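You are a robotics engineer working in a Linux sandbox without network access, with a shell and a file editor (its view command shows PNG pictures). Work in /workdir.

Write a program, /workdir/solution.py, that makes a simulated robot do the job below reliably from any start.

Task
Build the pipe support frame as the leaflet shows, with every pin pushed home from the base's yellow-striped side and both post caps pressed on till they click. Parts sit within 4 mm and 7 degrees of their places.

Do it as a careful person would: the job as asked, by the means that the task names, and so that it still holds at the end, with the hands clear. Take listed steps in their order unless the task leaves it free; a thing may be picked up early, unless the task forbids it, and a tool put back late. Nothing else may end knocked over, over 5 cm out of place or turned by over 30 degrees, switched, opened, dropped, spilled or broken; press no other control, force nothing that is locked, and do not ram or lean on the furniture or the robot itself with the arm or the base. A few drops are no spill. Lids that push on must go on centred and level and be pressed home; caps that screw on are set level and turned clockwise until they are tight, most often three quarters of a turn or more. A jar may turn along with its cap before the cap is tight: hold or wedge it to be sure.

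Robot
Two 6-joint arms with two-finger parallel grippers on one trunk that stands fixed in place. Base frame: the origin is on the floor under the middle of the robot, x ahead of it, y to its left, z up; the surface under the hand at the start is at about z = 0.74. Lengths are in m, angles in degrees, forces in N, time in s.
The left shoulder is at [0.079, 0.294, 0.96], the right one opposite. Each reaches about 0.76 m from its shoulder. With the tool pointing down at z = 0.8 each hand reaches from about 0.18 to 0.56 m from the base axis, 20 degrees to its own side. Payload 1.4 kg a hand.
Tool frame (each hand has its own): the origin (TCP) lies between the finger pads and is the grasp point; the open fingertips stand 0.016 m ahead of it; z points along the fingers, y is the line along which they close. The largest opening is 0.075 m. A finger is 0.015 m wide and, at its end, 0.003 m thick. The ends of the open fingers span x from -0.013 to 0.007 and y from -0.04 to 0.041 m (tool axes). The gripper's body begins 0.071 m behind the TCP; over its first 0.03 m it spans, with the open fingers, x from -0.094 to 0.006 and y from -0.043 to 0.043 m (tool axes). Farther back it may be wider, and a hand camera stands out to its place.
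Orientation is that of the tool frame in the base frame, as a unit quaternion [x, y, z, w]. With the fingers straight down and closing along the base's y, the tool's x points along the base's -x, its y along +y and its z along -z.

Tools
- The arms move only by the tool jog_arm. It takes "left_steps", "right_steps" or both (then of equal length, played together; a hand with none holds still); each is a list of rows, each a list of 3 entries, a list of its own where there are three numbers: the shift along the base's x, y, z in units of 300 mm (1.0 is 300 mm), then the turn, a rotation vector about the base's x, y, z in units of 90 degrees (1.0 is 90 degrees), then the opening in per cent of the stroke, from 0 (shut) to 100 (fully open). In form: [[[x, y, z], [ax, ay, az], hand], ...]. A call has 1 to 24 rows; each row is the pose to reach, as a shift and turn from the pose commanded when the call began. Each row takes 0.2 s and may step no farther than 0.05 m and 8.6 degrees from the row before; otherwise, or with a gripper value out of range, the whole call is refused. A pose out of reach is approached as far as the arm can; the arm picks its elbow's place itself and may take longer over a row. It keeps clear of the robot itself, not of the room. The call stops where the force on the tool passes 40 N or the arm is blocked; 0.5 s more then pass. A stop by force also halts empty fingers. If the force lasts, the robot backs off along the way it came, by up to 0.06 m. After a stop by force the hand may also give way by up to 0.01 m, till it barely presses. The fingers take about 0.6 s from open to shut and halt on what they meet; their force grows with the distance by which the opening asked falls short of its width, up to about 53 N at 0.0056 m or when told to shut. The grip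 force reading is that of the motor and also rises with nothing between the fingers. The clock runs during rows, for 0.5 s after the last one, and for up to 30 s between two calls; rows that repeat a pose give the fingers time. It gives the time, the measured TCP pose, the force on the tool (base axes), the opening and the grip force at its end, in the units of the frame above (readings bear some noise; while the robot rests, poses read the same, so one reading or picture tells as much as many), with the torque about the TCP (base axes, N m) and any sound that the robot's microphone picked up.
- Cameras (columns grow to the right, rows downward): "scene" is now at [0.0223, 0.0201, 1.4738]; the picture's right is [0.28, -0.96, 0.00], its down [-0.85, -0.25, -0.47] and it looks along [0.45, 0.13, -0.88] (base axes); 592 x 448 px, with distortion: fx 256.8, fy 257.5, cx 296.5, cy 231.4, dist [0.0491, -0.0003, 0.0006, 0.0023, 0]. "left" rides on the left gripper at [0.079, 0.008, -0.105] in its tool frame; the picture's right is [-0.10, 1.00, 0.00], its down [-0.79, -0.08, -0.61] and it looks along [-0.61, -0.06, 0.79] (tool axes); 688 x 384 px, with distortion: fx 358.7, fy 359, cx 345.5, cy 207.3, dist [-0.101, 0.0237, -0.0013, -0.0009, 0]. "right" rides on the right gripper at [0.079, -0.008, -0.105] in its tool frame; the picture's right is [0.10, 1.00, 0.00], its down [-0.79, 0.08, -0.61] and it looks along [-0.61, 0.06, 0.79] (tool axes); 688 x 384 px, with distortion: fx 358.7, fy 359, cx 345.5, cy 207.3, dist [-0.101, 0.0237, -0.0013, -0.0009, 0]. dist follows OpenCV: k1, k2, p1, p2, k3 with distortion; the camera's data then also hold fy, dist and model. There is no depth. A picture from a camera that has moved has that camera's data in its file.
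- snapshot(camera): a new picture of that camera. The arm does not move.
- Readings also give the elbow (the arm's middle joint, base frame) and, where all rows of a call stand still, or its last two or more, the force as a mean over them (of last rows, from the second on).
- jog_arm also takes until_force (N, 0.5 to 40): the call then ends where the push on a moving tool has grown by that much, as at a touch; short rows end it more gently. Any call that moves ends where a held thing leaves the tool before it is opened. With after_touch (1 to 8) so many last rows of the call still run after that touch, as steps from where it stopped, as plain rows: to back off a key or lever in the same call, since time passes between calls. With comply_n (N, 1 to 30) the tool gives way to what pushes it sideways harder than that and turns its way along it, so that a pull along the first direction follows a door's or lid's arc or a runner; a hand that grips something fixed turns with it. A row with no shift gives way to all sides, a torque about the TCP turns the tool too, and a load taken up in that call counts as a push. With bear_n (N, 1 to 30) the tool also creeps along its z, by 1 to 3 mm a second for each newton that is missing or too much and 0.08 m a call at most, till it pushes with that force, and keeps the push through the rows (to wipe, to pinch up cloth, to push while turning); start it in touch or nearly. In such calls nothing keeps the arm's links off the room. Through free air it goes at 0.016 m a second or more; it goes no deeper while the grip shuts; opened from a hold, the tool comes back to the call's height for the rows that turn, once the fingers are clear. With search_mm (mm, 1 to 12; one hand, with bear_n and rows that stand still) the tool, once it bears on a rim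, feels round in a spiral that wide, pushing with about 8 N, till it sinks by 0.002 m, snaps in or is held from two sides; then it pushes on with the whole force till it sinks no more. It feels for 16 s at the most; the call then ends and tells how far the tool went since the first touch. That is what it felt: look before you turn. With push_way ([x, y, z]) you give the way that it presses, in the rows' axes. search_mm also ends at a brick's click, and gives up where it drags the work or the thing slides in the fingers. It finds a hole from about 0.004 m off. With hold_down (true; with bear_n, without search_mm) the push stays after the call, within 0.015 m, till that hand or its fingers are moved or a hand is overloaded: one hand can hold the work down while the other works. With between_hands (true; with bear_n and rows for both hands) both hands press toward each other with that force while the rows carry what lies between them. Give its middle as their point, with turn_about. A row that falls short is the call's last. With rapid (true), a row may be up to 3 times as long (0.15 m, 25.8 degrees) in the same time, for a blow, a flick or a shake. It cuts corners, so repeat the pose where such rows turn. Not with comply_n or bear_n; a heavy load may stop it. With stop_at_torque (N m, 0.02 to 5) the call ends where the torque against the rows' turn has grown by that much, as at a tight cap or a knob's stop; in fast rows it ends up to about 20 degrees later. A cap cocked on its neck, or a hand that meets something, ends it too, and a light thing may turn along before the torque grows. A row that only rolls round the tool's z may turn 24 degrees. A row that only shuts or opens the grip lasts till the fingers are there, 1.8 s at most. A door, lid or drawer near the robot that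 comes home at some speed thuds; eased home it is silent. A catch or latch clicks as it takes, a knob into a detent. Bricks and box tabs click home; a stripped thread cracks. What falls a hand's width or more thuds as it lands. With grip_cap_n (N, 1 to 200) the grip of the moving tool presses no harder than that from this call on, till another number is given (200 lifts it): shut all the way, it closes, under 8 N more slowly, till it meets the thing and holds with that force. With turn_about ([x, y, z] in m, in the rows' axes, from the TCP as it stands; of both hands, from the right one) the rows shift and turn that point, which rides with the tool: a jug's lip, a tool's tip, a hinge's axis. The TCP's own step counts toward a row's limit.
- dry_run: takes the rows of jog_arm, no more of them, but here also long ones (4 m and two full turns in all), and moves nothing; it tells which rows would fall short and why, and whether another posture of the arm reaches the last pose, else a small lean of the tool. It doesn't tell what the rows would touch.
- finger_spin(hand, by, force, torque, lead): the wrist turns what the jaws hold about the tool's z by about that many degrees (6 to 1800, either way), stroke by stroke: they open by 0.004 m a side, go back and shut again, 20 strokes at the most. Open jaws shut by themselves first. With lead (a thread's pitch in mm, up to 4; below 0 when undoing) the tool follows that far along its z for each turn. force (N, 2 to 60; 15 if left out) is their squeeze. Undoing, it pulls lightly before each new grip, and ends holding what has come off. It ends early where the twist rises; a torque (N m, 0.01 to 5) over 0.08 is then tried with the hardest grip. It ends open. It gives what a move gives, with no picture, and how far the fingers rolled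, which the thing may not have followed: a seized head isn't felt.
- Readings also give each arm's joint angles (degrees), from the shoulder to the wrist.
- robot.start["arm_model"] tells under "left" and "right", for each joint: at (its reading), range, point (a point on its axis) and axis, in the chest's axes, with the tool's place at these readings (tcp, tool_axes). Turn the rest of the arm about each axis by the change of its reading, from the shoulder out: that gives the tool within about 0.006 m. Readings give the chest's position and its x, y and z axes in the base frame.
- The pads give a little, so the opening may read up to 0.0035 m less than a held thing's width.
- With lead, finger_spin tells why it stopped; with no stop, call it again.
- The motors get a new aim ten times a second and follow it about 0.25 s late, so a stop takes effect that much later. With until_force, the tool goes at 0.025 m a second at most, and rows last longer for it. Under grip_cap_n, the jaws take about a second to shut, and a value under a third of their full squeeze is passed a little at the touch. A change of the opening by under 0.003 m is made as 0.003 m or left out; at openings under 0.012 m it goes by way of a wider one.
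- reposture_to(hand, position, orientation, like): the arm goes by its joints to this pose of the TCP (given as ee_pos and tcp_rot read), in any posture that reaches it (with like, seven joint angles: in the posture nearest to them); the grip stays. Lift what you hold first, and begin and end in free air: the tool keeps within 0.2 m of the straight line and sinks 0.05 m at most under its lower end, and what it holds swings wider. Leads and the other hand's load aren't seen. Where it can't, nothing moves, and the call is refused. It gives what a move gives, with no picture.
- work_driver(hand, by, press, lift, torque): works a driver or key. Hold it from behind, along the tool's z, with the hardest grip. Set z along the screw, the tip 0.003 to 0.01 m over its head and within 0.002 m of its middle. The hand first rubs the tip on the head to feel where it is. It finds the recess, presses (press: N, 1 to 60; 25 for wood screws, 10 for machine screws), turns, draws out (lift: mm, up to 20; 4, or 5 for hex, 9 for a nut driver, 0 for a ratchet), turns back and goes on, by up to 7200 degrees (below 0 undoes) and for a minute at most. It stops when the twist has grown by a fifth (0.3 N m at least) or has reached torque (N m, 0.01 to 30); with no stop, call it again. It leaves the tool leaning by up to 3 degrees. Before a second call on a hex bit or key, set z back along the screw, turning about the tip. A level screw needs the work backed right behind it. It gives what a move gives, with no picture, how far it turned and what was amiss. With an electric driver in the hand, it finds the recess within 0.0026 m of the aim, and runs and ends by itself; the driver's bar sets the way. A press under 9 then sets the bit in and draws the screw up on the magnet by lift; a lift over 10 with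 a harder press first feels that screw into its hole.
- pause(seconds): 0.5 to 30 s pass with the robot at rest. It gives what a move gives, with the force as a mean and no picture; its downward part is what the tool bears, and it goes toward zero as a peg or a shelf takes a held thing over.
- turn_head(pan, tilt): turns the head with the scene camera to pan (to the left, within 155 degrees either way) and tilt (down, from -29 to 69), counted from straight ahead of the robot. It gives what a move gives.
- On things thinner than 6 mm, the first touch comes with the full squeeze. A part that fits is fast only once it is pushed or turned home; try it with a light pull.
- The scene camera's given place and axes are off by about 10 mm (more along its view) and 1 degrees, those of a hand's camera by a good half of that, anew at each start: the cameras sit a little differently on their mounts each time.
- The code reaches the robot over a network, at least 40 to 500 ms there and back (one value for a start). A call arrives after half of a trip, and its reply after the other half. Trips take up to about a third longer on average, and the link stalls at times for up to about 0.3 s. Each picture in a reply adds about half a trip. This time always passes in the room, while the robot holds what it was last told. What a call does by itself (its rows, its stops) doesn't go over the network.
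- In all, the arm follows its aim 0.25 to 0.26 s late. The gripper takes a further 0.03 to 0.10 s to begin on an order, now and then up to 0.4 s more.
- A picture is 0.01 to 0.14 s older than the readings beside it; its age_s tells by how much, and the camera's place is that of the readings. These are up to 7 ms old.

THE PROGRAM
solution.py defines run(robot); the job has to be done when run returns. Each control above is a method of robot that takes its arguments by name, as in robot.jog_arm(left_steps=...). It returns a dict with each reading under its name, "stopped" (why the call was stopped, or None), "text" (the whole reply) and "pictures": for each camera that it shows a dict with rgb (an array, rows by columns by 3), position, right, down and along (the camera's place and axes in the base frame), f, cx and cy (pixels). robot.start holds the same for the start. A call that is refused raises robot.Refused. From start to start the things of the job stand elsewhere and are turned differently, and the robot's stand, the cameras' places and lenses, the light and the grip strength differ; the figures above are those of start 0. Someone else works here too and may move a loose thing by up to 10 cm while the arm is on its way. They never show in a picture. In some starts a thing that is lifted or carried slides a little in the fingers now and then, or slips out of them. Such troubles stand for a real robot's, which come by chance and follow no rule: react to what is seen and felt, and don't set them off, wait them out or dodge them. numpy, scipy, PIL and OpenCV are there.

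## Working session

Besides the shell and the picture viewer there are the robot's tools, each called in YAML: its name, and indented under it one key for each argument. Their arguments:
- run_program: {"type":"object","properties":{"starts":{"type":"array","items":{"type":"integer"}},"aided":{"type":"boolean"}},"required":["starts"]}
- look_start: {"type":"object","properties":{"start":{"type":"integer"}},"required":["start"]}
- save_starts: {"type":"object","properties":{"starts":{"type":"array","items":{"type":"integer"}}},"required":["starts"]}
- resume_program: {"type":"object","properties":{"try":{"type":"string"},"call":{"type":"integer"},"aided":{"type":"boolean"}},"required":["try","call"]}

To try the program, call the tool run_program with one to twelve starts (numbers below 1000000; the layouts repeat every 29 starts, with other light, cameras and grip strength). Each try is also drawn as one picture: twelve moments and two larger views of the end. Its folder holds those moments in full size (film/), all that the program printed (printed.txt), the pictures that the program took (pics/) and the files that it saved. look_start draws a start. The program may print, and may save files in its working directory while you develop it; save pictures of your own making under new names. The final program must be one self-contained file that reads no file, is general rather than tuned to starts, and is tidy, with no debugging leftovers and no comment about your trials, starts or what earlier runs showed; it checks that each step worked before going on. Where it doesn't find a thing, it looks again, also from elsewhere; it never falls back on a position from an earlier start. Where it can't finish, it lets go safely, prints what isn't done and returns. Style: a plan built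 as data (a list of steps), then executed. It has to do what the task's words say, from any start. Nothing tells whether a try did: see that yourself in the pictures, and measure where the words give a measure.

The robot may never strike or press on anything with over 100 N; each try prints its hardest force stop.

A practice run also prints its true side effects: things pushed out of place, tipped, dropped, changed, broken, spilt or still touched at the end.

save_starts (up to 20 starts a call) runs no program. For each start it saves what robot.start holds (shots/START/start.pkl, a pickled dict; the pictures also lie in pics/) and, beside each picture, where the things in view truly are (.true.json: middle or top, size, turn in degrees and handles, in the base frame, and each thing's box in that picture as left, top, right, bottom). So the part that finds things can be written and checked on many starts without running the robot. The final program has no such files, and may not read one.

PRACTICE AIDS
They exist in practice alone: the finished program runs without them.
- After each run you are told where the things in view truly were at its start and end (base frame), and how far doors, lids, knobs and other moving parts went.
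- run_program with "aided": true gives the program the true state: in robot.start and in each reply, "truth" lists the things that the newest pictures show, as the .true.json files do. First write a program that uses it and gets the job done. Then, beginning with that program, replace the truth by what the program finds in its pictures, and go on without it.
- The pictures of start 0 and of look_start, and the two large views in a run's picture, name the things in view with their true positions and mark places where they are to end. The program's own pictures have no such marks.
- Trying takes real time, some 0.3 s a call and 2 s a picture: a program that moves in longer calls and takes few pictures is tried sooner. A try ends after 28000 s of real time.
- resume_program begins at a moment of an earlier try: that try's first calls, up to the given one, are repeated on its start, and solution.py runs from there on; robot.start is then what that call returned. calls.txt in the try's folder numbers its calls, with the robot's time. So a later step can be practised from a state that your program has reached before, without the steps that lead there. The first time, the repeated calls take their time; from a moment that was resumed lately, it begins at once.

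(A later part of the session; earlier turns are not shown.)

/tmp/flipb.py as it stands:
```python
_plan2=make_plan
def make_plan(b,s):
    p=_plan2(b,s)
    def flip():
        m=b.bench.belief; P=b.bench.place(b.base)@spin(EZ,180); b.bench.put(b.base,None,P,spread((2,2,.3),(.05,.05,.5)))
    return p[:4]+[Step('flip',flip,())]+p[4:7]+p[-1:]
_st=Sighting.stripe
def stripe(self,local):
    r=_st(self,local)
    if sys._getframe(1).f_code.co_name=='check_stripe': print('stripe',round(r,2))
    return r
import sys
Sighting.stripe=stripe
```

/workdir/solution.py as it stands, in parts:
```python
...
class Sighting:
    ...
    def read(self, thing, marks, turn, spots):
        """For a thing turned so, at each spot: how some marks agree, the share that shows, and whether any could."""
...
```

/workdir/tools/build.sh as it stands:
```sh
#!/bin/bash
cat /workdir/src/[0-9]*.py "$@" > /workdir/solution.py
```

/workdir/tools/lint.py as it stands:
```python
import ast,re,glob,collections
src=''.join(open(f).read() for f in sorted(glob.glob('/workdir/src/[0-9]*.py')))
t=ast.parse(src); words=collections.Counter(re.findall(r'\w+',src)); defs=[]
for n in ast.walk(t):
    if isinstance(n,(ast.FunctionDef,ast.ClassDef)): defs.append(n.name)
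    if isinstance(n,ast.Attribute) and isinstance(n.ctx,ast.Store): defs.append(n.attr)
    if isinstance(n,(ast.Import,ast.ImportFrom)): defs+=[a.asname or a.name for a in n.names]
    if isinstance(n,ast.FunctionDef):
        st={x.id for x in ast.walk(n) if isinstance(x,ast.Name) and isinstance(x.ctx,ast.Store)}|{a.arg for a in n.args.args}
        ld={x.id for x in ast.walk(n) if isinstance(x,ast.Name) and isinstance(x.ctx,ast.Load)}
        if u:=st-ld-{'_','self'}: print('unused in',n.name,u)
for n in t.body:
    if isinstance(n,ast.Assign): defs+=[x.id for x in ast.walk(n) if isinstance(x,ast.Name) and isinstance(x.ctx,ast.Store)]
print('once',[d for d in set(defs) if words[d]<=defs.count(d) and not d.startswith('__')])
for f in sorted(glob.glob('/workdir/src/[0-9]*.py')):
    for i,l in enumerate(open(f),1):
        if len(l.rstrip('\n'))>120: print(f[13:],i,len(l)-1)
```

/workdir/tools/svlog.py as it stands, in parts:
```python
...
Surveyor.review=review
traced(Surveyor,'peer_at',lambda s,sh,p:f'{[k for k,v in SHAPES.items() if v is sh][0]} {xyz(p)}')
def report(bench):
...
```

```bash
cd /workdir; tools/build.sh; tools/py -c "compile(open('solution.py').read(),'s','exec')"; tools/py tools/lint.py; awk 'length>120' solution.py
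```

```text
once []
```

```bash
cd /workdir; sed -i "s/lambda s,sh,p:f'{\[k for/lambda s,sh,p,*_:f'{[k for/" tools/svlog.py; grep -n "peer_at" tools/svlog.py; tools/dv /tmp/flipb.py
```

```text
26:traced(Surveyor,'peer_at',lambda s,sh,p,*_:f'{[k for k,v in SHAPES.items() if v is sh][0]} {xyz(p)}')
```

run_program:
  starts: [514,509]

```text
start 514: the program ran to its end; ended at 740 s after 361 calls; force stops 0; side effects: none; picture: runs/074_start514/film.png
truly, at the start (base frame, m): frame base middle [0.414, 0.093, 0.768], turned -91.0 degrees; frame post middle [0.416, 0.507, 0.835], turned -59.0 degrees; frame pin middle [0.388, 0.432, 0.763], turned -90.0 degrees; frame pin middle [0.388, 0.38, 0.763], turned -90.0 degrees; frame pin middle [0.388, 0.328, 0.763], turned -90.0 degrees; frame crossbar middle [0.29, 0.387, 0.755], turned -88.0 degrees; pipe cradle middle [0.535, 0.214, 0.755], turned -40.0 degrees; frame post middle [0.275, 0.04, 0.835], turned -105.0 degrees; frame pin middle [0.388, -0.168, 0.763], turned -90.0 degrees; frame pin middle [0.388, -0.22, 0.763], turned -90.0 degrees; frame pin middle [0.388, -0.272, 0.763], turned -90.0 degrees; frame crossbar middle [0.289, -0.245, 0.755], turned -84.0 degrees; pipe cradle middle [0.546, 0.02, 0.755], turned 173.0 degrees; post cap middle [0.569, 0.484, 0.751], turned 7.0 degrees; post cap middle [0.519, -0.34, 0.751], turned 50.0 degrees; leaflet middle [0.741, 0.134, 0.873], turned -85.0 degrees
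truly, at the end (base frame, m): frame base middle [0.447, 0.109, 0.768], turned -96.0 degrees; frame post middle [0.458, 0.207, 0.847], turned -96.0 degrees; frame pin middle [0.388, 0.432, 0.763], turned -90.0 degrees; frame pin middle [0.388, 0.38, 0.763], turned -90.0 degrees; frame pin middle [0.388, 0.328, 0.763], turned -90.0 degrees; frame crossbar middle [0.29, 0.387, 0.755], turned -88.0 degrees; pipe cradle middle [0.593, 0.092, 0.755], turned -90.0 degrees; frame post middle [0.23, -0.204, 0.835], turned -90.0 degrees; frame pin middle [0.388, -0.168, 0.763], turned -90.0 degrees; frame pin middle [0.388, -0.22, 0.763], turned -90.0 degrees; frame pin middle [0.388, -0.272, 0.763], turned -90.0 degrees; frame crossbar middle [0.289, -0.245, 0.755], turned -84.0 degrees; pipe cradle middle [0.546, 0.02, 0.755], turned 173.0 degrees; post cap middle [0.569, 0.484, 0.751], turned 7.0 degrees; post cap middle [0.519, -0.34, 0.751], turned 50.0 degrees; lock bolt middle [0.312, 0.644, 0.772], turned -90.0 degrees
[216] stripe 0.0
[216] check the stripe: the stripe doesn't show on the robot's side
[318] stripe 1.0
[361] The frame is built.
cpu 72 calls 361

start 509: the program ran to its end; ended at 723 s after 322 calls; force stops 0; side effects: none; picture: runs/074_start509/film.png
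truly, at the start (base frame, m): frame base middle [0.458, -0.008, 0.768], turned 88.0 degrees; frame post middle [0.348, 0.062, 0.835], turned -59.0 degrees; frame pin middle [0.388, 0.282, 0.763], turned -90.0 degrees; frame pin middle [0.388, 0.23, 0.763], turned -90.0 degrees; frame pin middle [0.388, 0.178, 0.763], turned -90.0 degrees; frame crossbar middle [0.243, 0.246, 0.755], turned -89.0 degrees; pipe cradle middle [0.632, 0.259, 0.755], turned -107.0 degrees; frame post middle [0.627, -0.357, 0.835], turned -45.0 degrees; frame pin middle [0.388, -0.318, 0.763], turned -90.0 degrees; frame pin middle [0.388, -0.37, 0.763], turned -90.0 degrees; frame pin middle [0.388, -0.422, 0.763], turned -90.0 degrees; frame crossbar middle [0.336, -0.137, 0.755], turned 79.0 degrees; pipe cradle middle [0.586, -0.422, 0.755], turned -66.0 degrees; post cap middle [0.545, 0.332, 0.751], turned 132.0 degrees; post cap middle [0.488, -0.394, 0.751], turned -140.0 degrees; leaflet middle [0.691, -0.095, 0.873], turned -86.0 degrees
truly, at the end (base frame, m): frame base middle [0.449, -0.1, 0.768], turned -79.0 degrees; frame post middle [0.43, -0.002, 0.847], turned 11.0 degrees; frame pin middle [0.388, 0.282, 0.763], turned -90.0 degrees; frame pin middle [0.388, 0.23, 0.763], turned -90.0 degrees; frame pin middle [0.388, 0.178, 0.763], turned -90.0 degrees; frame crossbar middle [0.243, 0.246, 0.755], turned -89.0 degrees; pipe cradle middle [0.632, 0.259, 0.755], turned -107.0 degrees; frame post middle [0.627, -0.357, 0.835], turned -45.0 degrees; frame pin middle [0.388, -0.318, 0.763], turned -90.0 degrees; frame pin middle [0.388, -0.37, 0.763], turned -90.0 degrees; frame pin middle [0.388, -0.422, 0.763], turned -90.0 degrees; frame crossbar middle [0.258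, -0.337, 0.755], turned 91.0 degrees; pipe cradle middle [0.586, -0.422, 0.755], turned -66.0 degrees; post cap middle [0.545, 0.332, 0.751], turned 132.0 degrees; post cap middle [0.488, -0.394, 0.751], turned -140.0 degrees; lock bolt middle [0.312, 0.494, 0.772], turned -90.0 degrees
[149] stripe 0.0
[149] check the stripe: the stripe doesn't show on the robot's side
[277] stripe 1.0
[322] The frame is built.
cpu 97 calls 322
```

```bash
cd /workdir; tools/build.sh
```

```text
(no output)
```

```bash
cd /workdir; tools/build.sh; tools/py -c "compile(open('solution.py').read(),'s','exec')"; tools/py tools/lint.py; awk 'length>120' solution.py; tail -5 solution.py; rm -rf /tmp/src_075; cp -r src /tmp/src_075; cp solution.py /tmp/solution_075.py; rm -rf runs/04[345]_* runs/057_*/pics runs/058_*/pics; df -h . | tail -1
```

```text
once []
        if not attempt(step, setbacks):
            attempt(plan[-1], setbacks)
            print("Not done: " + "; ".join(step.name for step in plan[index:]))
            return
    print("The frame is built.")
/dev/vda        252G   17G   65G  21% /
```

run_program:
  starts: [515,516,517,518,519,520,521,522,523,524,525,526]

```text
start 515: the program ran to its end; ended at 1513 s after 1056 calls; force stops 0; side effects: none; picture: runs/075_start515/film.png
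truly, at the start (base frame, m): frame base middle [0.452, -0.044, 0.768], turned 104.0 degrees; frame post middle [0.494, 0.359, 0.835], turned 61.0 degrees; frame pin middle [0.388, 0.332, 0.763], turned -90.0 degrees; frame pin middle [0.388, 0.28, 0.763], turned -90.0 degrees; frame pin middle [0.388, 0.228, 0.763], turned -90.0 degrees; frame crossbar middle [0.245, 0.181, 0.755], turned -93.0 degrees; pipe cradle middle [0.351, 0.149, 0.755], turned 58.0 degrees; frame post middle [0.63, -0.392, 0.835], turned 115.0 degrees; frame pin middle [0.388, -0.268, 0.763], turned -90.0 degrees; frame pin middle [0.388, -0.32, 0.763], turned -90.0 degrees; frame pin middle [0.388, -0.372, 0.763], turned -90.0 degrees; frame crossbar middle [0.286, -0.307, 0.755], turned -80.0 degrees; pipe cradle middle [0.482, -0.35, 0.755], turned 79.0 degrees; post cap middle [0.456, 0.16, 0.751], turned 82.0 degrees; post cap middle [0.578, -0.171, 0.751], turned 86.0 degrees
truly, at the end (base frame, m): frame base middle [0.445, -0.053, 0.768], turned -83.0 degrees; frame post middle [0.432, 0.046, 0.847], turned -83.0 degrees; frame pin middle [0.425, 0.045, 0.886], turned -81.0 degrees; frame pin middle [0.45, -0.153, 0.816], turned -83.0 degrees; frame pin middle [0.45, -0.154, 0.886], turned -83.0 degrees; frame crossbar middle [0.445, -0.054, 0.906], turned -83.0 degrees; pipe cradle middle [0.446, -0.054, 0.924], turned 97.0 degrees; frame post middle [0.457, -0.152, 0.847], turned 97.0 degrees; frame pin middle [0.42, 0.045, 0.782], turned -81.0 degrees; frame pin middle [0.444, -0.154, 0.782], turned -74.0 degrees; frame pin middle [0.425, 0.045, 0.816], turned -82.0 degrees; frame crossbar middle [0.445, -0.054, 0.836], turned 97.0 degrees; pipe cradle middle [0.445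, -0.053, 0.854], turned 97.0 degrees; post cap middle [0.432, 0.046, 0.945], turned 97.0 degrees; post cap middle [0.457, -0.152, 0.945], turned 7.0 degrees; lock bolt middle [0.312, 0.544, 0.772], turned -90.0 degrees
The frame is built.

start 516: the program ran to its end; ended at 1814 s after 1078 calls; force stops 0; side effects: none; picture: runs/075_start516/film.png
truly, at the start (base frame, m): frame base middle [0.37, 0.008, 0.768], turned -104.0 degrees; frame post middle [0.511, -0.068, 0.835], turned 56.0 degrees; frame pin middle [0.338, 0.332, 0.763], turned -90.0 degrees; frame pin middle [0.338, 0.28, 0.763], turned -90.0 degrees; frame pin middle [0.338, 0.228, 0.763], turned -90.0 degrees; frame crossbar middle [0.216, 0.16, 0.755], turned -96.0 degrees; pipe cradle middle [0.485, 0.35, 0.755], turned 40.0 degrees; frame post middle [0.566, -0.388, 0.835], turned 146.0 degrees; frame pin middle [0.338, -0.268, 0.763], turned -90.0 degrees; frame pin middle [0.338, -0.32, 0.763], turned -90.0 degrees; frame pin middle [0.338, -0.372, 0.763], turned -90.0 degrees; frame crossbar middle [0.213, -0.236, 0.755], turned -93.0 degrees; pipe cradle middle [0.583, -0.307, 0.755], turned -123.0 degrees; post cap middle [0.601, 0.385, 0.751], turned -36.0 degrees; post cap middle [0.382, -0.198, 0.751], turned -83.0 degrees; leaflet middle [0.667, 0.029, 0.873], turned -85.0 degrees
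truly, at the end (base frame, m): frame base middle [0.444, -0.052, 0.768], turned -82.0 degrees; frame post middle [0.431, 0.047, 0.847], turned 98.0 degrees; frame pin middle [0.423, 0.046, 0.886], turned -82.0 degrees; frame pin middle [0.423, 0.046, 0.816], turned -82.0 degrees; frame pin middle [0.418, 0.046, 0.782], turned -90.0 degrees; frame crossbar middle [0.444, -0.052, 0.906], turned -83.0 degrees; pipe cradle middle [0.445, -0.053, 0.924], turned -82.0 degrees; frame post middle [0.457, -0.151, 0.847], turned -174.0 degrees; frame pin middle [0.449, -0.151, 0.816], turned -83.0 degrees; frame pin middle [0.445, -0.153, 0.782], turned -80.0 degrees; frame pin middle [0.45, -0.152, 0.886], turned -82.0 degrees; frame crossbar middle [0.444, -0.052, 0.836], turned 98.0 degrees; pipe cradle middle [0.445, -0.052, 0.854], turned -83.0 degrees; post cap middle [0.457, -0.151, 0.945], turned -174.0 degrees; post cap middle [0.431, 0.047, 0.945], turned 8.0 degrees; lock bolt middle [0.262, 0.544, 0.772], turned -90.0 degrees
fit the pin at 135 mm in the right post: no pin can be taken
The frame is built.

start 517: the program ran to its end; ended at 1539 s after 1065 calls; force stops 0; side effects: none; picture: runs/075_start517/film.png
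truly, at the start (base frame, m): frame base middle [0.357, -0.084, 0.768], turned -179.0 degrees; frame post middle [0.593, 0.335, 0.835], turned -33.0 degrees; frame pin middle [0.338, 0.332, 0.763], turned -90.0 degrees; frame pin middle [0.338, 0.28, 0.763], turned -90.0 degrees; frame pin middle [0.338, 0.228, 0.763], turned -90.0 degrees; frame crossbar middle [0.217, 0.193, 0.755], turned -107.0 degrees; pipe cradle middle [0.396, 0.05, 0.755], turned -165.0 degrees; frame post middle [0.392, -0.193, 0.835], turned -19.0 degrees; frame pin middle [0.338, -0.268, 0.763], turned -90.0 degrees; frame pin middle [0.338, -0.32, 0.763], turned -90.0 degrees; frame pin middle [0.338, -0.372, 0.763], turned -90.0 degrees; frame crossbar middle [0.218, -0.311, 0.755], turned -94.0 degrees; pipe cradle middle [0.329, -0.18, 0.755], turned -2.0 degrees; post cap middle [0.359, 0.141, 0.751], turned 177.0 degrees; post cap middle [0.545, -0.431, 0.751], turned 173.0 degrees; leaflet middle [0.642, -0.028, 0.873], turned -95.0 degrees
truly, at the end (base frame, m): frame base middle [0.446, -0.051, 0.768], turned -82.0 degrees; frame post middle [0.432, 0.047, 0.847], turned 8.0 degrees; frame pin middle [0.425, 0.047, 0.816], turned -82.0 degrees; frame pin middle [0.425, 0.046, 0.886], turned -83.0 degrees; frame pin middle [0.42, 0.046, 0.782], turned -91.0 degrees; frame crossbar middle [0.446, -0.052, 0.836], turned -82.0 degrees; pipe cradle middle [0.446, -0.052, 0.854], turned 98.0 degrees; frame post middle [0.46, -0.151, 0.847], turned 98.0 degrees; frame pin middle [0.452, -0.152, 0.886], turned -82.0 degrees; frame pin middle [0.453, -0.151, 0.816], turned -82.0 degrees; frame pin middle [0.447, -0.153, 0.781], turned -80.0 degrees; frame crossbar middle [0.446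, -0.052, 0.906], turned -82.0 degrees; pipe cradle middle [0.447, -0.052, 0.924], turned 98.0 degrees; post cap middle [0.432, 0.047, 0.945], turned -172.0 degrees; post cap middle [0.46, -0.151, 0.945], turned 8.0 degrees; lock bolt middle [0.262, 0.544, 0.772], turned -90.0 degrees
The frame is built.

start 518: the program ran to its end; ended at 1664 s after 1092 calls; force stops 0; side effects: none; picture: runs/075_start518/film.png
truly, at the start (base frame, m): frame base middle [0.414, -0.013, 0.768], turned -98.0 degrees; frame post middle [0.589, 0.273, 0.835], turned -175.0 degrees; frame pin middle [0.338, 0.332, 0.763], turned -90.0 degrees; frame pin middle [0.338, 0.28, 0.763], turned -90.0 degrees; frame pin middle [0.338, 0.228, 0.763], turned -90.0 degrees; frame crossbar middle [0.202, 0.285, 0.755], turned -99.0 degrees; pipe cradle middle [0.228, 0.103, 0.755], turned -54.0 degrees; frame post middle [0.303, 0.059, 0.835], turned 137.0 degrees; frame pin middle [0.338, -0.268, 0.763], turned -90.0 degrees; frame pin middle [0.338, -0.32, 0.763], turned -90.0 degrees; frame pin middle [0.338, -0.372, 0.763], turned -90.0 degrees; frame crossbar middle [0.227, -0.297, 0.755], turned 94.0 degrees; pipe cradle middle [0.423, -0.42, 0.755], turned 97.0 degrees; post cap middle [0.574, 0.334, 0.751], turned -1.0 degrees; post cap middle [0.341, -0.204, 0.751], turned -72.0 degrees; leaflet middle [0.644, -0.098, 0.873], turned -88.0 degrees
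truly, at the end (base frame, m): frame base middle [0.439, -0.05, 0.768], turned -82.0 degrees; frame post middle [0.453, -0.148, 0.847], turned 98.0 degrees; frame pin middle [0.418, 0.048, 0.886], turned -82.0 degrees; frame pin middle [0.418, 0.049, 0.816], turned -82.0 degrees; frame pin middle [0.413, 0.048, 0.782], turned -90.0 degrees; frame crossbar middle [0.439, -0.049, 0.906], turned -82.0 degrees; pipe cradle middle [0.44, -0.049, 0.924], turned -82.0 degrees; frame post middle [0.425, 0.049, 0.847], turned -172.0 degrees; frame pin middle [0.445, -0.15, 0.816], turned -81.0 degrees; frame pin middle [0.446, -0.149, 0.886], turned -82.0 degrees; frame pin middle [0.441, -0.15, 0.782], turned -80.0 degrees; frame crossbar middle [0.44, -0.05, 0.836], turned 98.0 degrees; pipe cradle middle [0.44, -0.05, 0.854], turned 98.0 degrees; post cap middle [0.425, 0.049, 0.945], turned 8.0 degrees; post cap middle [0.453, -0.148, 0.945], turned -82.0 degrees; lock bolt middle [0.262, 0.544, 0.772], turned -90.0 degrees
The frame is built.

start 519: the program ran to its end; ended at 1548 s after 972 calls; force stops 1, the hardest at 40 N; side effects: none; picture: runs/075_start519/film.png
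truly, at the start (base frame, m): frame base middle [0.375, 0.03, 0.768], turned -86.0 degrees; frame post middle [0.609, 0.331, 0.835], turned -19.0 degrees; frame pin middle [0.388, 0.382, 0.763], turned -90.0 degrees; frame pin middle [0.388, 0.33, 0.763], turned -90.0 degrees; frame pin middle [0.388, 0.278, 0.763], turned -90.0 degrees; frame crossbar middle [0.279, 0.324, 0.755], turned -93.0 degrees; frame post middle [0.654, -0.233, 0.835], turned -3.0 degrees; frame pin middle [0.388, -0.218, 0.763], turned -90.0 degrees; frame pin middle [0.388, -0.27, 0.763], turned -90.0 degrees; frame pin middle [0.388, -0.322, 0.763], turned -90.0 degrees; frame crossbar middle [0.276, -0.281, 0.755], turned -100.0 degrees; pipe cradle middle [0.631, -0.291, 0.755], turned 176.0 degrees; post cap middle [0.569, 0.015, 0.751], turned 1.0 degrees; post cap middle [0.554, -0.342, 0.751], turned 34.0 degrees; leaflet middle [0.742, 0.017, 0.873], turned -89.0 degrees
truly, at the end (base frame, m): frame base middle [0.439, 0.064, 0.768], turned -98.0 degrees; frame post middle [0.454, 0.163, 0.847], turned -8.0 degrees; frame pin middle [0.446, 0.163, 0.816], turned -98.0 degrees; frame pin middle [0.413, -0.034, 0.782], turned -100.0 degrees; frame pin middle [0.442, 0.164, 0.782], turned -99.0 degrees; frame crossbar middle [0.44, 0.064, 0.836], turned -98.0 degrees; pipe cradle middle [0.441, 0.063, 0.924], turned 82.0 degrees; frame post middle [0.425, -0.036, 0.847], turned -8.0 degrees; frame pin middle [0.418, -0.035, 0.816], turned -96.0 degrees; frame pin middle [0.447, 0.164, 0.886], turned -99.0 degrees; frame pin middle [0.417, -0.035, 0.886], turned -97.0 degrees; frame crossbar middle [0.44, 0.063, 0.906], turned -98.0 degrees; pipe cradle middle [0.441, 0.064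, 0.854], turned -99.0 degrees; post cap middle [0.454, 0.163, 0.945], turned 82.0 degrees; post cap middle [0.425, -0.036, 0.945], turned 172.0 degrees; lock bolt middle [0.312, 0.594, 0.772], turned -90.0 degrees
fit the right post: stopped in row 1 (right hand): the force on the tool passed its limit at 40 N (the readings are from after the stop); the commanded pose is now the measured one
The frame is built.

start 520: the program ran to its end; ended at 1696 s after 1193 calls; force stops 0; side effects: none; picture: runs/075_start520/film.png
truly, at the start (base frame, m): frame base middle [0.527, 0.061, 0.768], turned -77.0 degrees; frame post middle [0.524, 0.42, 0.835], turned -166.0 degrees; frame pin middle [0.438, 0.432, 0.763], turned -90.0 degrees; frame pin middle [0.438, 0.38, 0.763], turned -90.0 degrees; frame pin middle [0.438, 0.328, 0.763], turned -90.0 degrees; frame crossbar middle [0.307, 0.361, 0.755], turned -99.0 degrees; pipe cradle middle [0.471, 0.253, 0.755], turned 108.0 degrees; frame post middle [0.399, 0.072, 0.835], turned -45.0 degrees; frame pin middle [0.438, -0.168, 0.763], turned -90.0 degrees; frame pin middle [0.438, -0.22, 0.763], turned -90.0 degrees; frame pin middle [0.438, -0.272, 0.763], turned -90.0 degrees; frame crossbar middle [0.337, -0.195, 0.755], turned 82.0 degrees; pipe cradle middle [0.597, -0.306, 0.755], turned -48.0 degrees; post cap middle [0.652, 0.437, 0.751], turned -125.0 degrees; post cap middle [0.42, -0.327, 0.751], turned -86.0 degrees; lock bolt middle [0.362, 0.644, 0.772], turned -90.0 degrees
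truly, at the end (base frame, m): frame base middle [0.449, 0.106, 0.768], turned -99.0 degrees; frame post middle [0.434, 0.007, 0.847], turned 172.0 degrees; frame pin middle [0.457, 0.205, 0.886], turned -99.0 degrees; frame pin middle [0.451, 0.206, 0.782], turned -99.0 degrees; frame pin middle [0.456, 0.205, 0.816], turned -98.0 degrees; frame crossbar middle [0.449, 0.106, 0.836], turned -99.0 degrees; pipe cradle middle [0.45, 0.105, 0.854], turned -99.0 degrees; frame post middle [0.464, 0.204, 0.847], turned -9.0 degrees; frame pin middle [0.421, 0.008, 0.781], turned -96.0 degrees; frame pin middle [0.427, 0.007, 0.816], turned -97.0 degrees; frame pin middle [0.426, 0.008, 0.886], turned -97.0 degrees; frame crossbar middle [0.449, 0.105, 0.906], turned 81.0 degrees; pipe cradle middle [0.45, 0.105, 0.924], turned 81.0 degrees; post cap middle [0.464, 0.204, 0.945], turned -99.0 degrees; post cap middle [0.434, 0.007, 0.945], turned -8.0 degrees; lock bolt middle [0.362, 0.644, 0.772], turned -90.0 degrees
fit the cap on the right post: the cap sits badly in the fingers
The frame is built.

start 521: the program ran to its end; ended at 1547 s after 1126 calls; force stops 0; side effects: none; picture: runs/075_start521/film.png
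truly, at the start (base frame, m): frame base middle [0.449, -0.049, 0.768], turned -87.0 degrees; frame post middle [0.528, 0.381, 0.835], turned 81.0 degrees; frame pin middle [0.338, 0.332, 0.763], turned -90.0 degrees; frame pin middle [0.338, 0.28, 0.763], turned -90.0 degrees; frame pin middle [0.338, 0.228, 0.763], turned -90.0 degrees; frame crossbar middle [0.222, 0.147, 0.755], turned -83.0 degrees; pipe cradle middle [0.199, 0.385, 0.755], turned 143.0 degrees; frame post middle [0.344, -0.181, 0.835], turned -74.0 degrees; frame pin middle [0.338, -0.268, 0.763], turned -90.0 degrees; frame pin middle [0.338, -0.32, 0.763], turned -90.0 degrees; frame pin middle [0.338, -0.372, 0.763], turned -90.0 degrees; frame crossbar middle [0.203, -0.318, 0.755], turned -96.0 degrees; pipe cradle middle [0.328, -0.056, 0.755], turned -5.0 degrees; post cap middle [0.355, 0.456, 0.751], turned -109.0 degrees; post cap middle [0.504, -0.326, 0.751], turned -3.0 degrees; leaflet middle [0.668, 0.087, 0.873], turned -84.0 degrees
truly, at the end (base frame, m): frame base middle [0.443, -0.049, 0.768], turned -84.0 degrees; frame post middle [0.454, -0.148, 0.847], turned 6.0 degrees; frame pin middle [0.424, 0.05, 0.816], turned -83.0 degrees; frame pin middle [0.419, 0.05, 0.782], turned -93.0 degrees; frame pin middle [0.424, 0.05, 0.886], turned -84.0 degrees; frame crossbar middle [0.443, -0.049, 0.836], turned 96.0 degrees; pipe cradle middle [0.444, -0.049, 0.924], turned -84.0 degrees; frame post middle [0.432, 0.051, 0.847], turned -174.0 degrees; frame pin middle [0.447, -0.148, 0.816], turned -84.0 degrees; frame pin middle [0.446, -0.148, 0.886], turned -84.0 degrees; frame pin middle [0.441, -0.149, 0.781], turned -81.0 degrees; frame crossbar middle [0.443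, -0.049, 0.906], turned 96.0 degrees; pipe cradle middle [0.443, -0.048, 0.854], turned -84.0 degrees; post cap middle [0.432, 0.051, 0.945], turned -174.0 degrees; post cap middle [0.454, -0.148, 0.945], turned 6.0 degrees; lock bolt middle [0.262, 0.544, 0.772], turned -90.0 degrees
The frame is built.

start 522: the program ran to its end; ended at 1506 s after 1149 calls; force stops 0; side effects: none; picture: runs/075_start522/film.png
truly, at the start (base frame, m): frame base middle [0.394, 0.111, 0.768], turned -85.0 degrees; frame post middle [0.61, 0.326, 0.835], turned -10.0 degrees; frame pin middle [0.338, 0.432, 0.763], turned -90.0 degrees; frame pin middle [0.338, 0.38, 0.763], turned -90.0 degrees; frame pin middle [0.338, 0.328, 0.763], turned -90.0 degrees; frame crossbar middle [0.22, 0.391, 0.755], turned -92.0 degrees; pipe cradle middle [0.5, 0.008, 0.755], turned -98.0 degrees; frame post middle [0.277, 0.049, 0.835], turned -22.0 degrees; frame pin middle [0.338, -0.168, 0.763], turned -90.0 degrees; frame pin middle [0.338, -0.22, 0.763], turned -90.0 degrees; frame pin middle [0.338, -0.272, 0.763], turned -90.0 degrees; frame crossbar middle [0.192, -0.169, 0.755], turned -87.0 degrees; pipe cradle middle [0.494, -0.285, 0.755], turned 135.0 degrees; post cap middle [0.512, 0.415, 0.751], turned 144.0 degrees; post cap middle [0.291, -0.071, 0.751], turned 92.0 degrees; lock bolt middle [0.262, 0.644, 0.772], turned -90.0 degrees
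truly, at the end (base frame, m): frame base middle [0.442, 0.109, 0.768], turned -100.0 degrees; frame post middle [0.459, 0.208, 0.847], turned -10.0 degrees; frame pin middle [0.418, 0.012, 0.886], turned -100.0 degrees; frame pin middle [0.451, 0.209, 0.886], turned -99.0 degrees; frame pin middle [0.451, 0.208, 0.816], turned -100.0 degrees; frame crossbar middle [0.442, 0.109, 0.836], turned -100.0 degrees; pipe cradle middle [0.443, 0.11, 0.854], turned -100.0 degrees; frame post middle [0.425, 0.011, 0.847], turned 80.0 degrees; frame pin middle [0.412, 0.013, 0.782], turned -91.0 degrees; frame pin middle [0.418, 0.011, 0.816], turned -99.0 degrees; frame pin middle [0.446, 0.21, 0.781], turned -99.0 degrees; frame crossbar middle [0.442, 0.109, 0.906], turned -100.0 degrees; pipe cradle middle [0.443, 0.11, 0.924], turned -100.0 degrees; post cap middle [0.459, 0.208, 0.945], turned 80.0 degrees; post cap middle [0.425, 0.011, 0.945], turned 170.0 degrees; lock bolt middle [0.262, 0.644, 0.772], turned -90.0 degrees
fit the cradle on the lower crossbar: a cradle isn't where it was
The frame is built.

start 523: the program ran to its end; ended at 1340 s after 983 calls; force stops 0; side effects: none; picture: runs/075_start523/film.png
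truly, at the start (base frame, m): frame base middle [0.417, -0.109, 0.768], turned -158.0 degrees; frame post middle [0.427, 0.079, 0.835], turned 35.0 degrees; frame pin middle [0.388, 0.282, 0.763], turned -90.0 degrees; frame pin middle [0.388, 0.23, 0.763], turned -90.0 degrees; frame pin middle [0.388, 0.178, 0.763], turned -90.0 degrees; frame crossbar middle [0.282, 0.24, 0.755], turned -98.0 degrees; pipe cradle middle [0.538, 0.371, 0.755], turned -119.0 degrees; frame post middle [0.614, -0.355, 0.835], turned 147.0 degrees; frame pin middle [0.388, -0.318, 0.763], turned -90.0 degrees; frame pin middle [0.388, -0.37, 0.763], turned -90.0 degrees; frame pin middle [0.388, -0.422, 0.763], turned -90.0 degrees; frame crossbar middle [0.272, -0.376, 0.755], turned -90.0 degrees; pipe cradle middle [0.538, -0.418, 0.755], turned 120.0 degrees; post cap middle [0.332, 0.037, 0.751], turned 132.0 degrees; post cap middle [0.61, -0.42, 0.751], turned 115.0 degrees; leaflet middle [0.715, 0.032, 0.873], turned -83.0 degrees
truly, at the end (base frame, m): frame base middle [0.446, -0.1, 0.768], turned -82.0 degrees; frame post middle [0.432, -0.001, 0.847], turned 9.0 degrees; frame pin middle [0.454, -0.2, 0.886], turned -81.0 degrees; frame pin middle [0.424, -0.002, 0.886], turned -81.0 degrees; frame pin middle [0.42, -0.003, 0.782], turned -84.0 degrees; frame crossbar middle [0.447, -0.1, 0.906], turned -81.0 degrees; pipe cradle middle [0.448, -0.1, 0.924], turned 99.0 degrees; frame post middle [0.461, -0.199, 0.847], turned -172.0 degrees; frame pin middle [0.424, -0.001, 0.816], turned -82.0 degrees; frame pin middle [0.454, -0.2, 0.816], turned -80.0 degrees; frame pin middle [0.449, -0.201, 0.782], turned -74.0 degrees; frame crossbar middle [0.447, -0.1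, 0.836], turned 99.0 degrees; pipe cradle middle [0.447, -0.1, 0.854], turned 99.0 degrees; post cap middle [0.432, -0.001, 0.945], turned -81.0 degrees; post cap middle [0.461, -0.199, 0.945], turned -172.0 degrees; lock bolt middle [0.312, 0.494, 0.772], turned -90.0 degrees
The frame is built.

start 524: the program ran to its end; ended at 1477 s after 993 calls; force stops 0; side effects: none; picture: runs/075_start524/film.png
truly, at the start (base frame, m): frame base middle [0.401, -0.056, 0.768], turned -172.0 degrees; frame post middle [0.261, 0.175, 0.835], turned 101.0 degrees; frame pin middle [0.388, 0.282, 0.763], turned -90.0 degrees; frame pin middle [0.388, 0.23, 0.763], turned -90.0 degrees; frame pin middle [0.388, 0.178, 0.763], turned -90.0 degrees; frame crossbar middle [0.428, 0.083, 0.755], turned -167.0 degrees; pipe cradle middle [0.497, 0.425, 0.755], turned -54.0 degrees; frame post middle [0.485, -0.458, 0.835], turned 26.0 degrees; frame pin middle [0.388, -0.318, 0.763], turned -90.0 degrees; frame pin middle [0.388, -0.37, 0.763], turned -90.0 degrees; frame pin middle [0.388, -0.422, 0.763], turned -90.0 degrees; frame crossbar middle [0.275, -0.385, 0.755], turned -103.0 degrees; pipe cradle middle [0.684, -0.269, 0.755], turned 26.0 degrees; post cap middle [0.58, 0.269, 0.751], turned -116.0 degrees; post cap middle [0.396, -0.206, 0.751], turned 180.0 degrees; lock bolt middle [0.312, 0.494, 0.772], turned -90.0 degrees
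truly, at the end (base frame, m): frame base middle [0.451, -0.103, 0.768], turned -83.0 degrees; frame post middle [0.439, -0.004, 0.847], turned 7.0 degrees; frame pin middle [0.457, -0.203, 0.816], turned -83.0 degrees; frame pin middle [0.457, -0.204, 0.886], turned -83.0 degrees; frame pin middle [0.431, -0.004, 0.886], turned -83.0 degrees; frame crossbar middle [0.452, -0.103, 0.906], turned 97.0 degrees; pipe cradle middle [0.452, -0.102, 0.854], turned -83.0 degrees; frame post middle [0.464, -0.202, 0.847], turned 98.0 degrees; frame pin middle [0.43, -0.004, 0.816], turned -83.0 degrees; frame pin middle [0.452, -0.204, 0.782], turned -81.0 degrees; frame pin middle [0.426, -0.006, 0.782], turned -80.0 degrees; frame crossbar middle [0.452, -0.103, 0.836], turned 97.0 degrees; pipe cradle middle [0.452, -0.102, 0.924], turned 97.0 degrees; post cap middle [0.464, -0.202, 0.945], turned -172.0 degrees; post cap middle [0.439, -0.004, 0.945], turned -83.0 degrees; lock bolt middle [0.312, 0.494, 0.772], turned -90.0 degrees
The frame is built.

start 525: the program ran to its end; ended at 1800 s after 1210 calls; force stops 0; side effects: none; picture: runs/075_start525/film.png
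truly, at the start (base frame, m): frame base middle [0.396, -0.061, 0.768], turned -177.0 degrees; frame post middle [0.406, 0.112, 0.835], turned -54.0 degrees; frame pin middle [0.338, 0.282, 0.763], turned -90.0 degrees; frame pin middle [0.338, 0.23, 0.763], turned -90.0 degrees; frame pin middle [0.338, 0.178, 0.763], turned -90.0 degrees; frame crossbar middle [0.213, 0.237, 0.755], turned -104.0 degrees; pipe cradle middle [0.56, 0.385, 0.755], turned 43.0 degrees; frame post middle [0.497, -0.392, 0.835], turned -138.0 degrees; frame pin middle [0.338, -0.318, 0.763], turned -90.0 degrees; frame pin middle [0.338, -0.37, 0.763], turned -90.0 degrees; frame pin middle [0.338, -0.422, 0.763], turned -90.0 degrees; frame crossbar middle [0.212, -0.317, 0.755], turned -90.0 degrees; pipe cradle middle [0.632, -0.382, 0.755], turned 155.0 degrees; post cap middle [0.599, 0.209, 0.751], turned 120.0 degrees; post cap middle [0.514, -0.163, 0.751], turned 118.0 degrees; leaflet middle [0.674, -0.085, 0.873], turned -95.0 degrees
truly, at the end (base frame, m): frame base middle [0.445, -0.108, 0.768], turned -83.0 degrees; frame post middle [0.433, -0.008, 0.847], turned 7.0 degrees; frame pin middle [0.42, -0.01, 0.782], turned -92.0 degrees; frame pin middle [0.425, -0.009, 0.886], turned -82.0 degrees; frame pin middle [0.426, -0.009, 0.816], turned -83.0 degrees; frame crossbar middle [0.446, -0.107, 0.906], turned -83.0 degrees; pipe cradle middle [0.446, -0.107, 0.924], turned -83.0 degrees; frame post middle [0.458, -0.207, 0.847], turned -82.0 degrees; frame pin middle [0.445, -0.208, 0.782], turned -81.0 degrees; frame pin middle [0.45, -0.208, 0.886], turned -82.0 degrees; frame pin middle [0.45, -0.207, 0.816], turned -82.0 degrees; frame crossbar middle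 [0.446, -0.108, 0.836], turned -83.0 degrees; pipe cradle middle [0.446, -0.108, 0.854], turned 97.0 degrees; post cap middle [0.458, -0.207, 0.945], turned 8.0 degrees; post cap middle [0.433, -0.008, 0.945], turned -83.0 degrees; lock bolt middle [0.262, 0.494, 0.772], turned -90.0 degrees
fit the cradle on the lower crossbar: the cradle sits badly in the fingers
The frame is built.

start 526: the program ran to its end; ended at 1471 s after 945 calls; force stops 0; side effects: none; picture: runs/075_start526/film.png
truly, at the start (base frame, m): frame base middle [0.453, 0.024, 0.768], turned -125.0 degrees; frame post middle [0.426, 0.203, 0.835], turned 171.0 degrees; frame pin middle [0.388, 0.382, 0.763], turned -90.0 degrees; frame pin middle [0.388, 0.33, 0.763], turned -90.0 degrees; frame pin middle [0.388, 0.278, 0.763], turned -90.0 degrees; frame crossbar middle [0.257, 0.221, 0.755], turned -85.0 degrees; pipe cradle middle [0.586, 0.355, 0.755], turned -30.0 degrees; frame post middle [0.472, -0.158, 0.835], turned 65.0 degrees; frame pin middle [0.388, -0.218, 0.763], turned -90.0 degrees; frame pin middle [0.388, -0.27, 0.763], turned -90.0 degrees; frame pin middle [0.388, -0.322, 0.763], turned -90.0 degrees; frame crossbar middle [0.251, -0.204, 0.755], turned -97.0 degrees; pipe cradle middle [0.469, -0.4, 0.755], turned -113.0 degrees; post cap middle [0.508, 0.359, 0.751], turned -25.0 degrees; post cap middle [0.308, -0.374, 0.751], turned -152.0 degrees; leaflet middle [0.703, 0.069, 0.873], turned -88.0 degrees
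truly, at the end (base frame, m): frame base middle [0.437, 0.003, 0.768], turned -99.0 degrees; frame post middle [0.453, 0.101, 0.847], turned 171.0 degrees; frame pin middle [0.441, 0.104, 0.782], turned -101.0 degrees; frame pin middle [0.414, -0.095, 0.886], turned -99.0 degrees; frame pin middle [0.445, 0.102, 0.886], turned -99.0 degrees; frame crossbar middle [0.437, 0.002, 0.836], turned -99.0 degrees; pipe cradle middle [0.438, 0.003, 0.924], turned -99.0 degrees; frame post middle [0.421, -0.096, 0.847], turned 171.0 degrees; frame pin middle [0.409, -0.094, 0.782], turned -91.0 degrees; frame pin middle [0.446, 0.103, 0.816], turned -98.0 degrees; frame pin middle [0.414, -0.095, 0.816], turned -100.0 degrees; frame crossbar middle [0.437, 0.003, 0.906], turned -99.0 degrees; pipe cradle middle [0.438, 0.002, 0.854], turned -99.0 degrees; post cap middle [0.453, 0.101, 0.945], turned -9.0 degrees; post cap middle [0.421, -0.096, 0.945], turned 171.0 degrees; lock bolt middle [0.312, 0.594, 0.772], turned -90.0 degrees
fit the cradle on the upper crossbar: a cradle isn't where it was
The frame is built.
```

```bash
cd /workdir; grep -n -v "s jog_arm$\|s snapshot$" runs/075_start519/calls.txt | head -20; grep -n -v "s jog_arm$\|s snapshot$" runs/075_start516/calls.txt | head; cat runs/075_start519/printed.txt; ls runs/075_start519/pics | grep png | sort -n | tr '\n' ' ' | cut -c1-1500
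```

```text
5:5 12.0 s turn_head
183:183 398.9 s pause
201:201 428.8 s turn_head
5:5 12.4 s turn_head
729:729 1253.2 s turn_head
fit the right post: stopped in row 1 (right hand): the force on the tool passed its limit at 40 N (the readings are from after the stop); the commanded pose is now the measured one
The frame is built.
000_left.png 000_right.png 000_scene.png 008_scene.png 011_left.png 014_left.png 021_left.png 023_left.png 028_left.png 033_left.png 038_right.png 042_right.png 047_right.png 051_right.png 057_right.png 062_right.png 066_right.png 070_right.png 074_right.png 077_right.png 080_right.png 082_right.png 087_left.png 090_left.png 092_left.png 095_left.png 100_left.png 105_left.png 112_left.png 116_right.png 136_left.png 138_right.png 142_left.png 147_left.png 150_left.png 162_left.png 165_left.png 167_left.png 202_left.png 209_right.png 212_right.png 222_right.png 234_right.png 239_scene.png 241_right.png 243_right.png 246_right.png 258_right.png 261_right.png 263_right.png 296_right.png 303_left.png 306_left.png 314_left.png 318_left.png 320_left.png 350_left.png 352_left.png 355_left.png 364_left.png 367_left.png 370_left.png 396_left.png 399_left.png 402_left.png 412_left.png 416_left.png 420_left.png 444_left.png 448_left.png 451_left.png 460_left.png 466_left.png 468_left.png 471_right.png 472_left.png 506_left.png 510_left.png 513_left.png 524_left.png 528_left.png 530_left.png 566_left.png 572_right.png 575_right.png 582_right.png 585_right.png 596_right.png 598_right.png 601_right.png 607_right.png 610_right.png 612_right.png 639_right.png 645_right.png 648_right.png 654_right.png 659_right.png 662_right.png 695_right.png 700_right.png 703_right.png 710_right.png 714_right.png 715_right.png 747_right.png 749_right.png 752_right.png 758_right.png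 763_right.png 766_right.png
```

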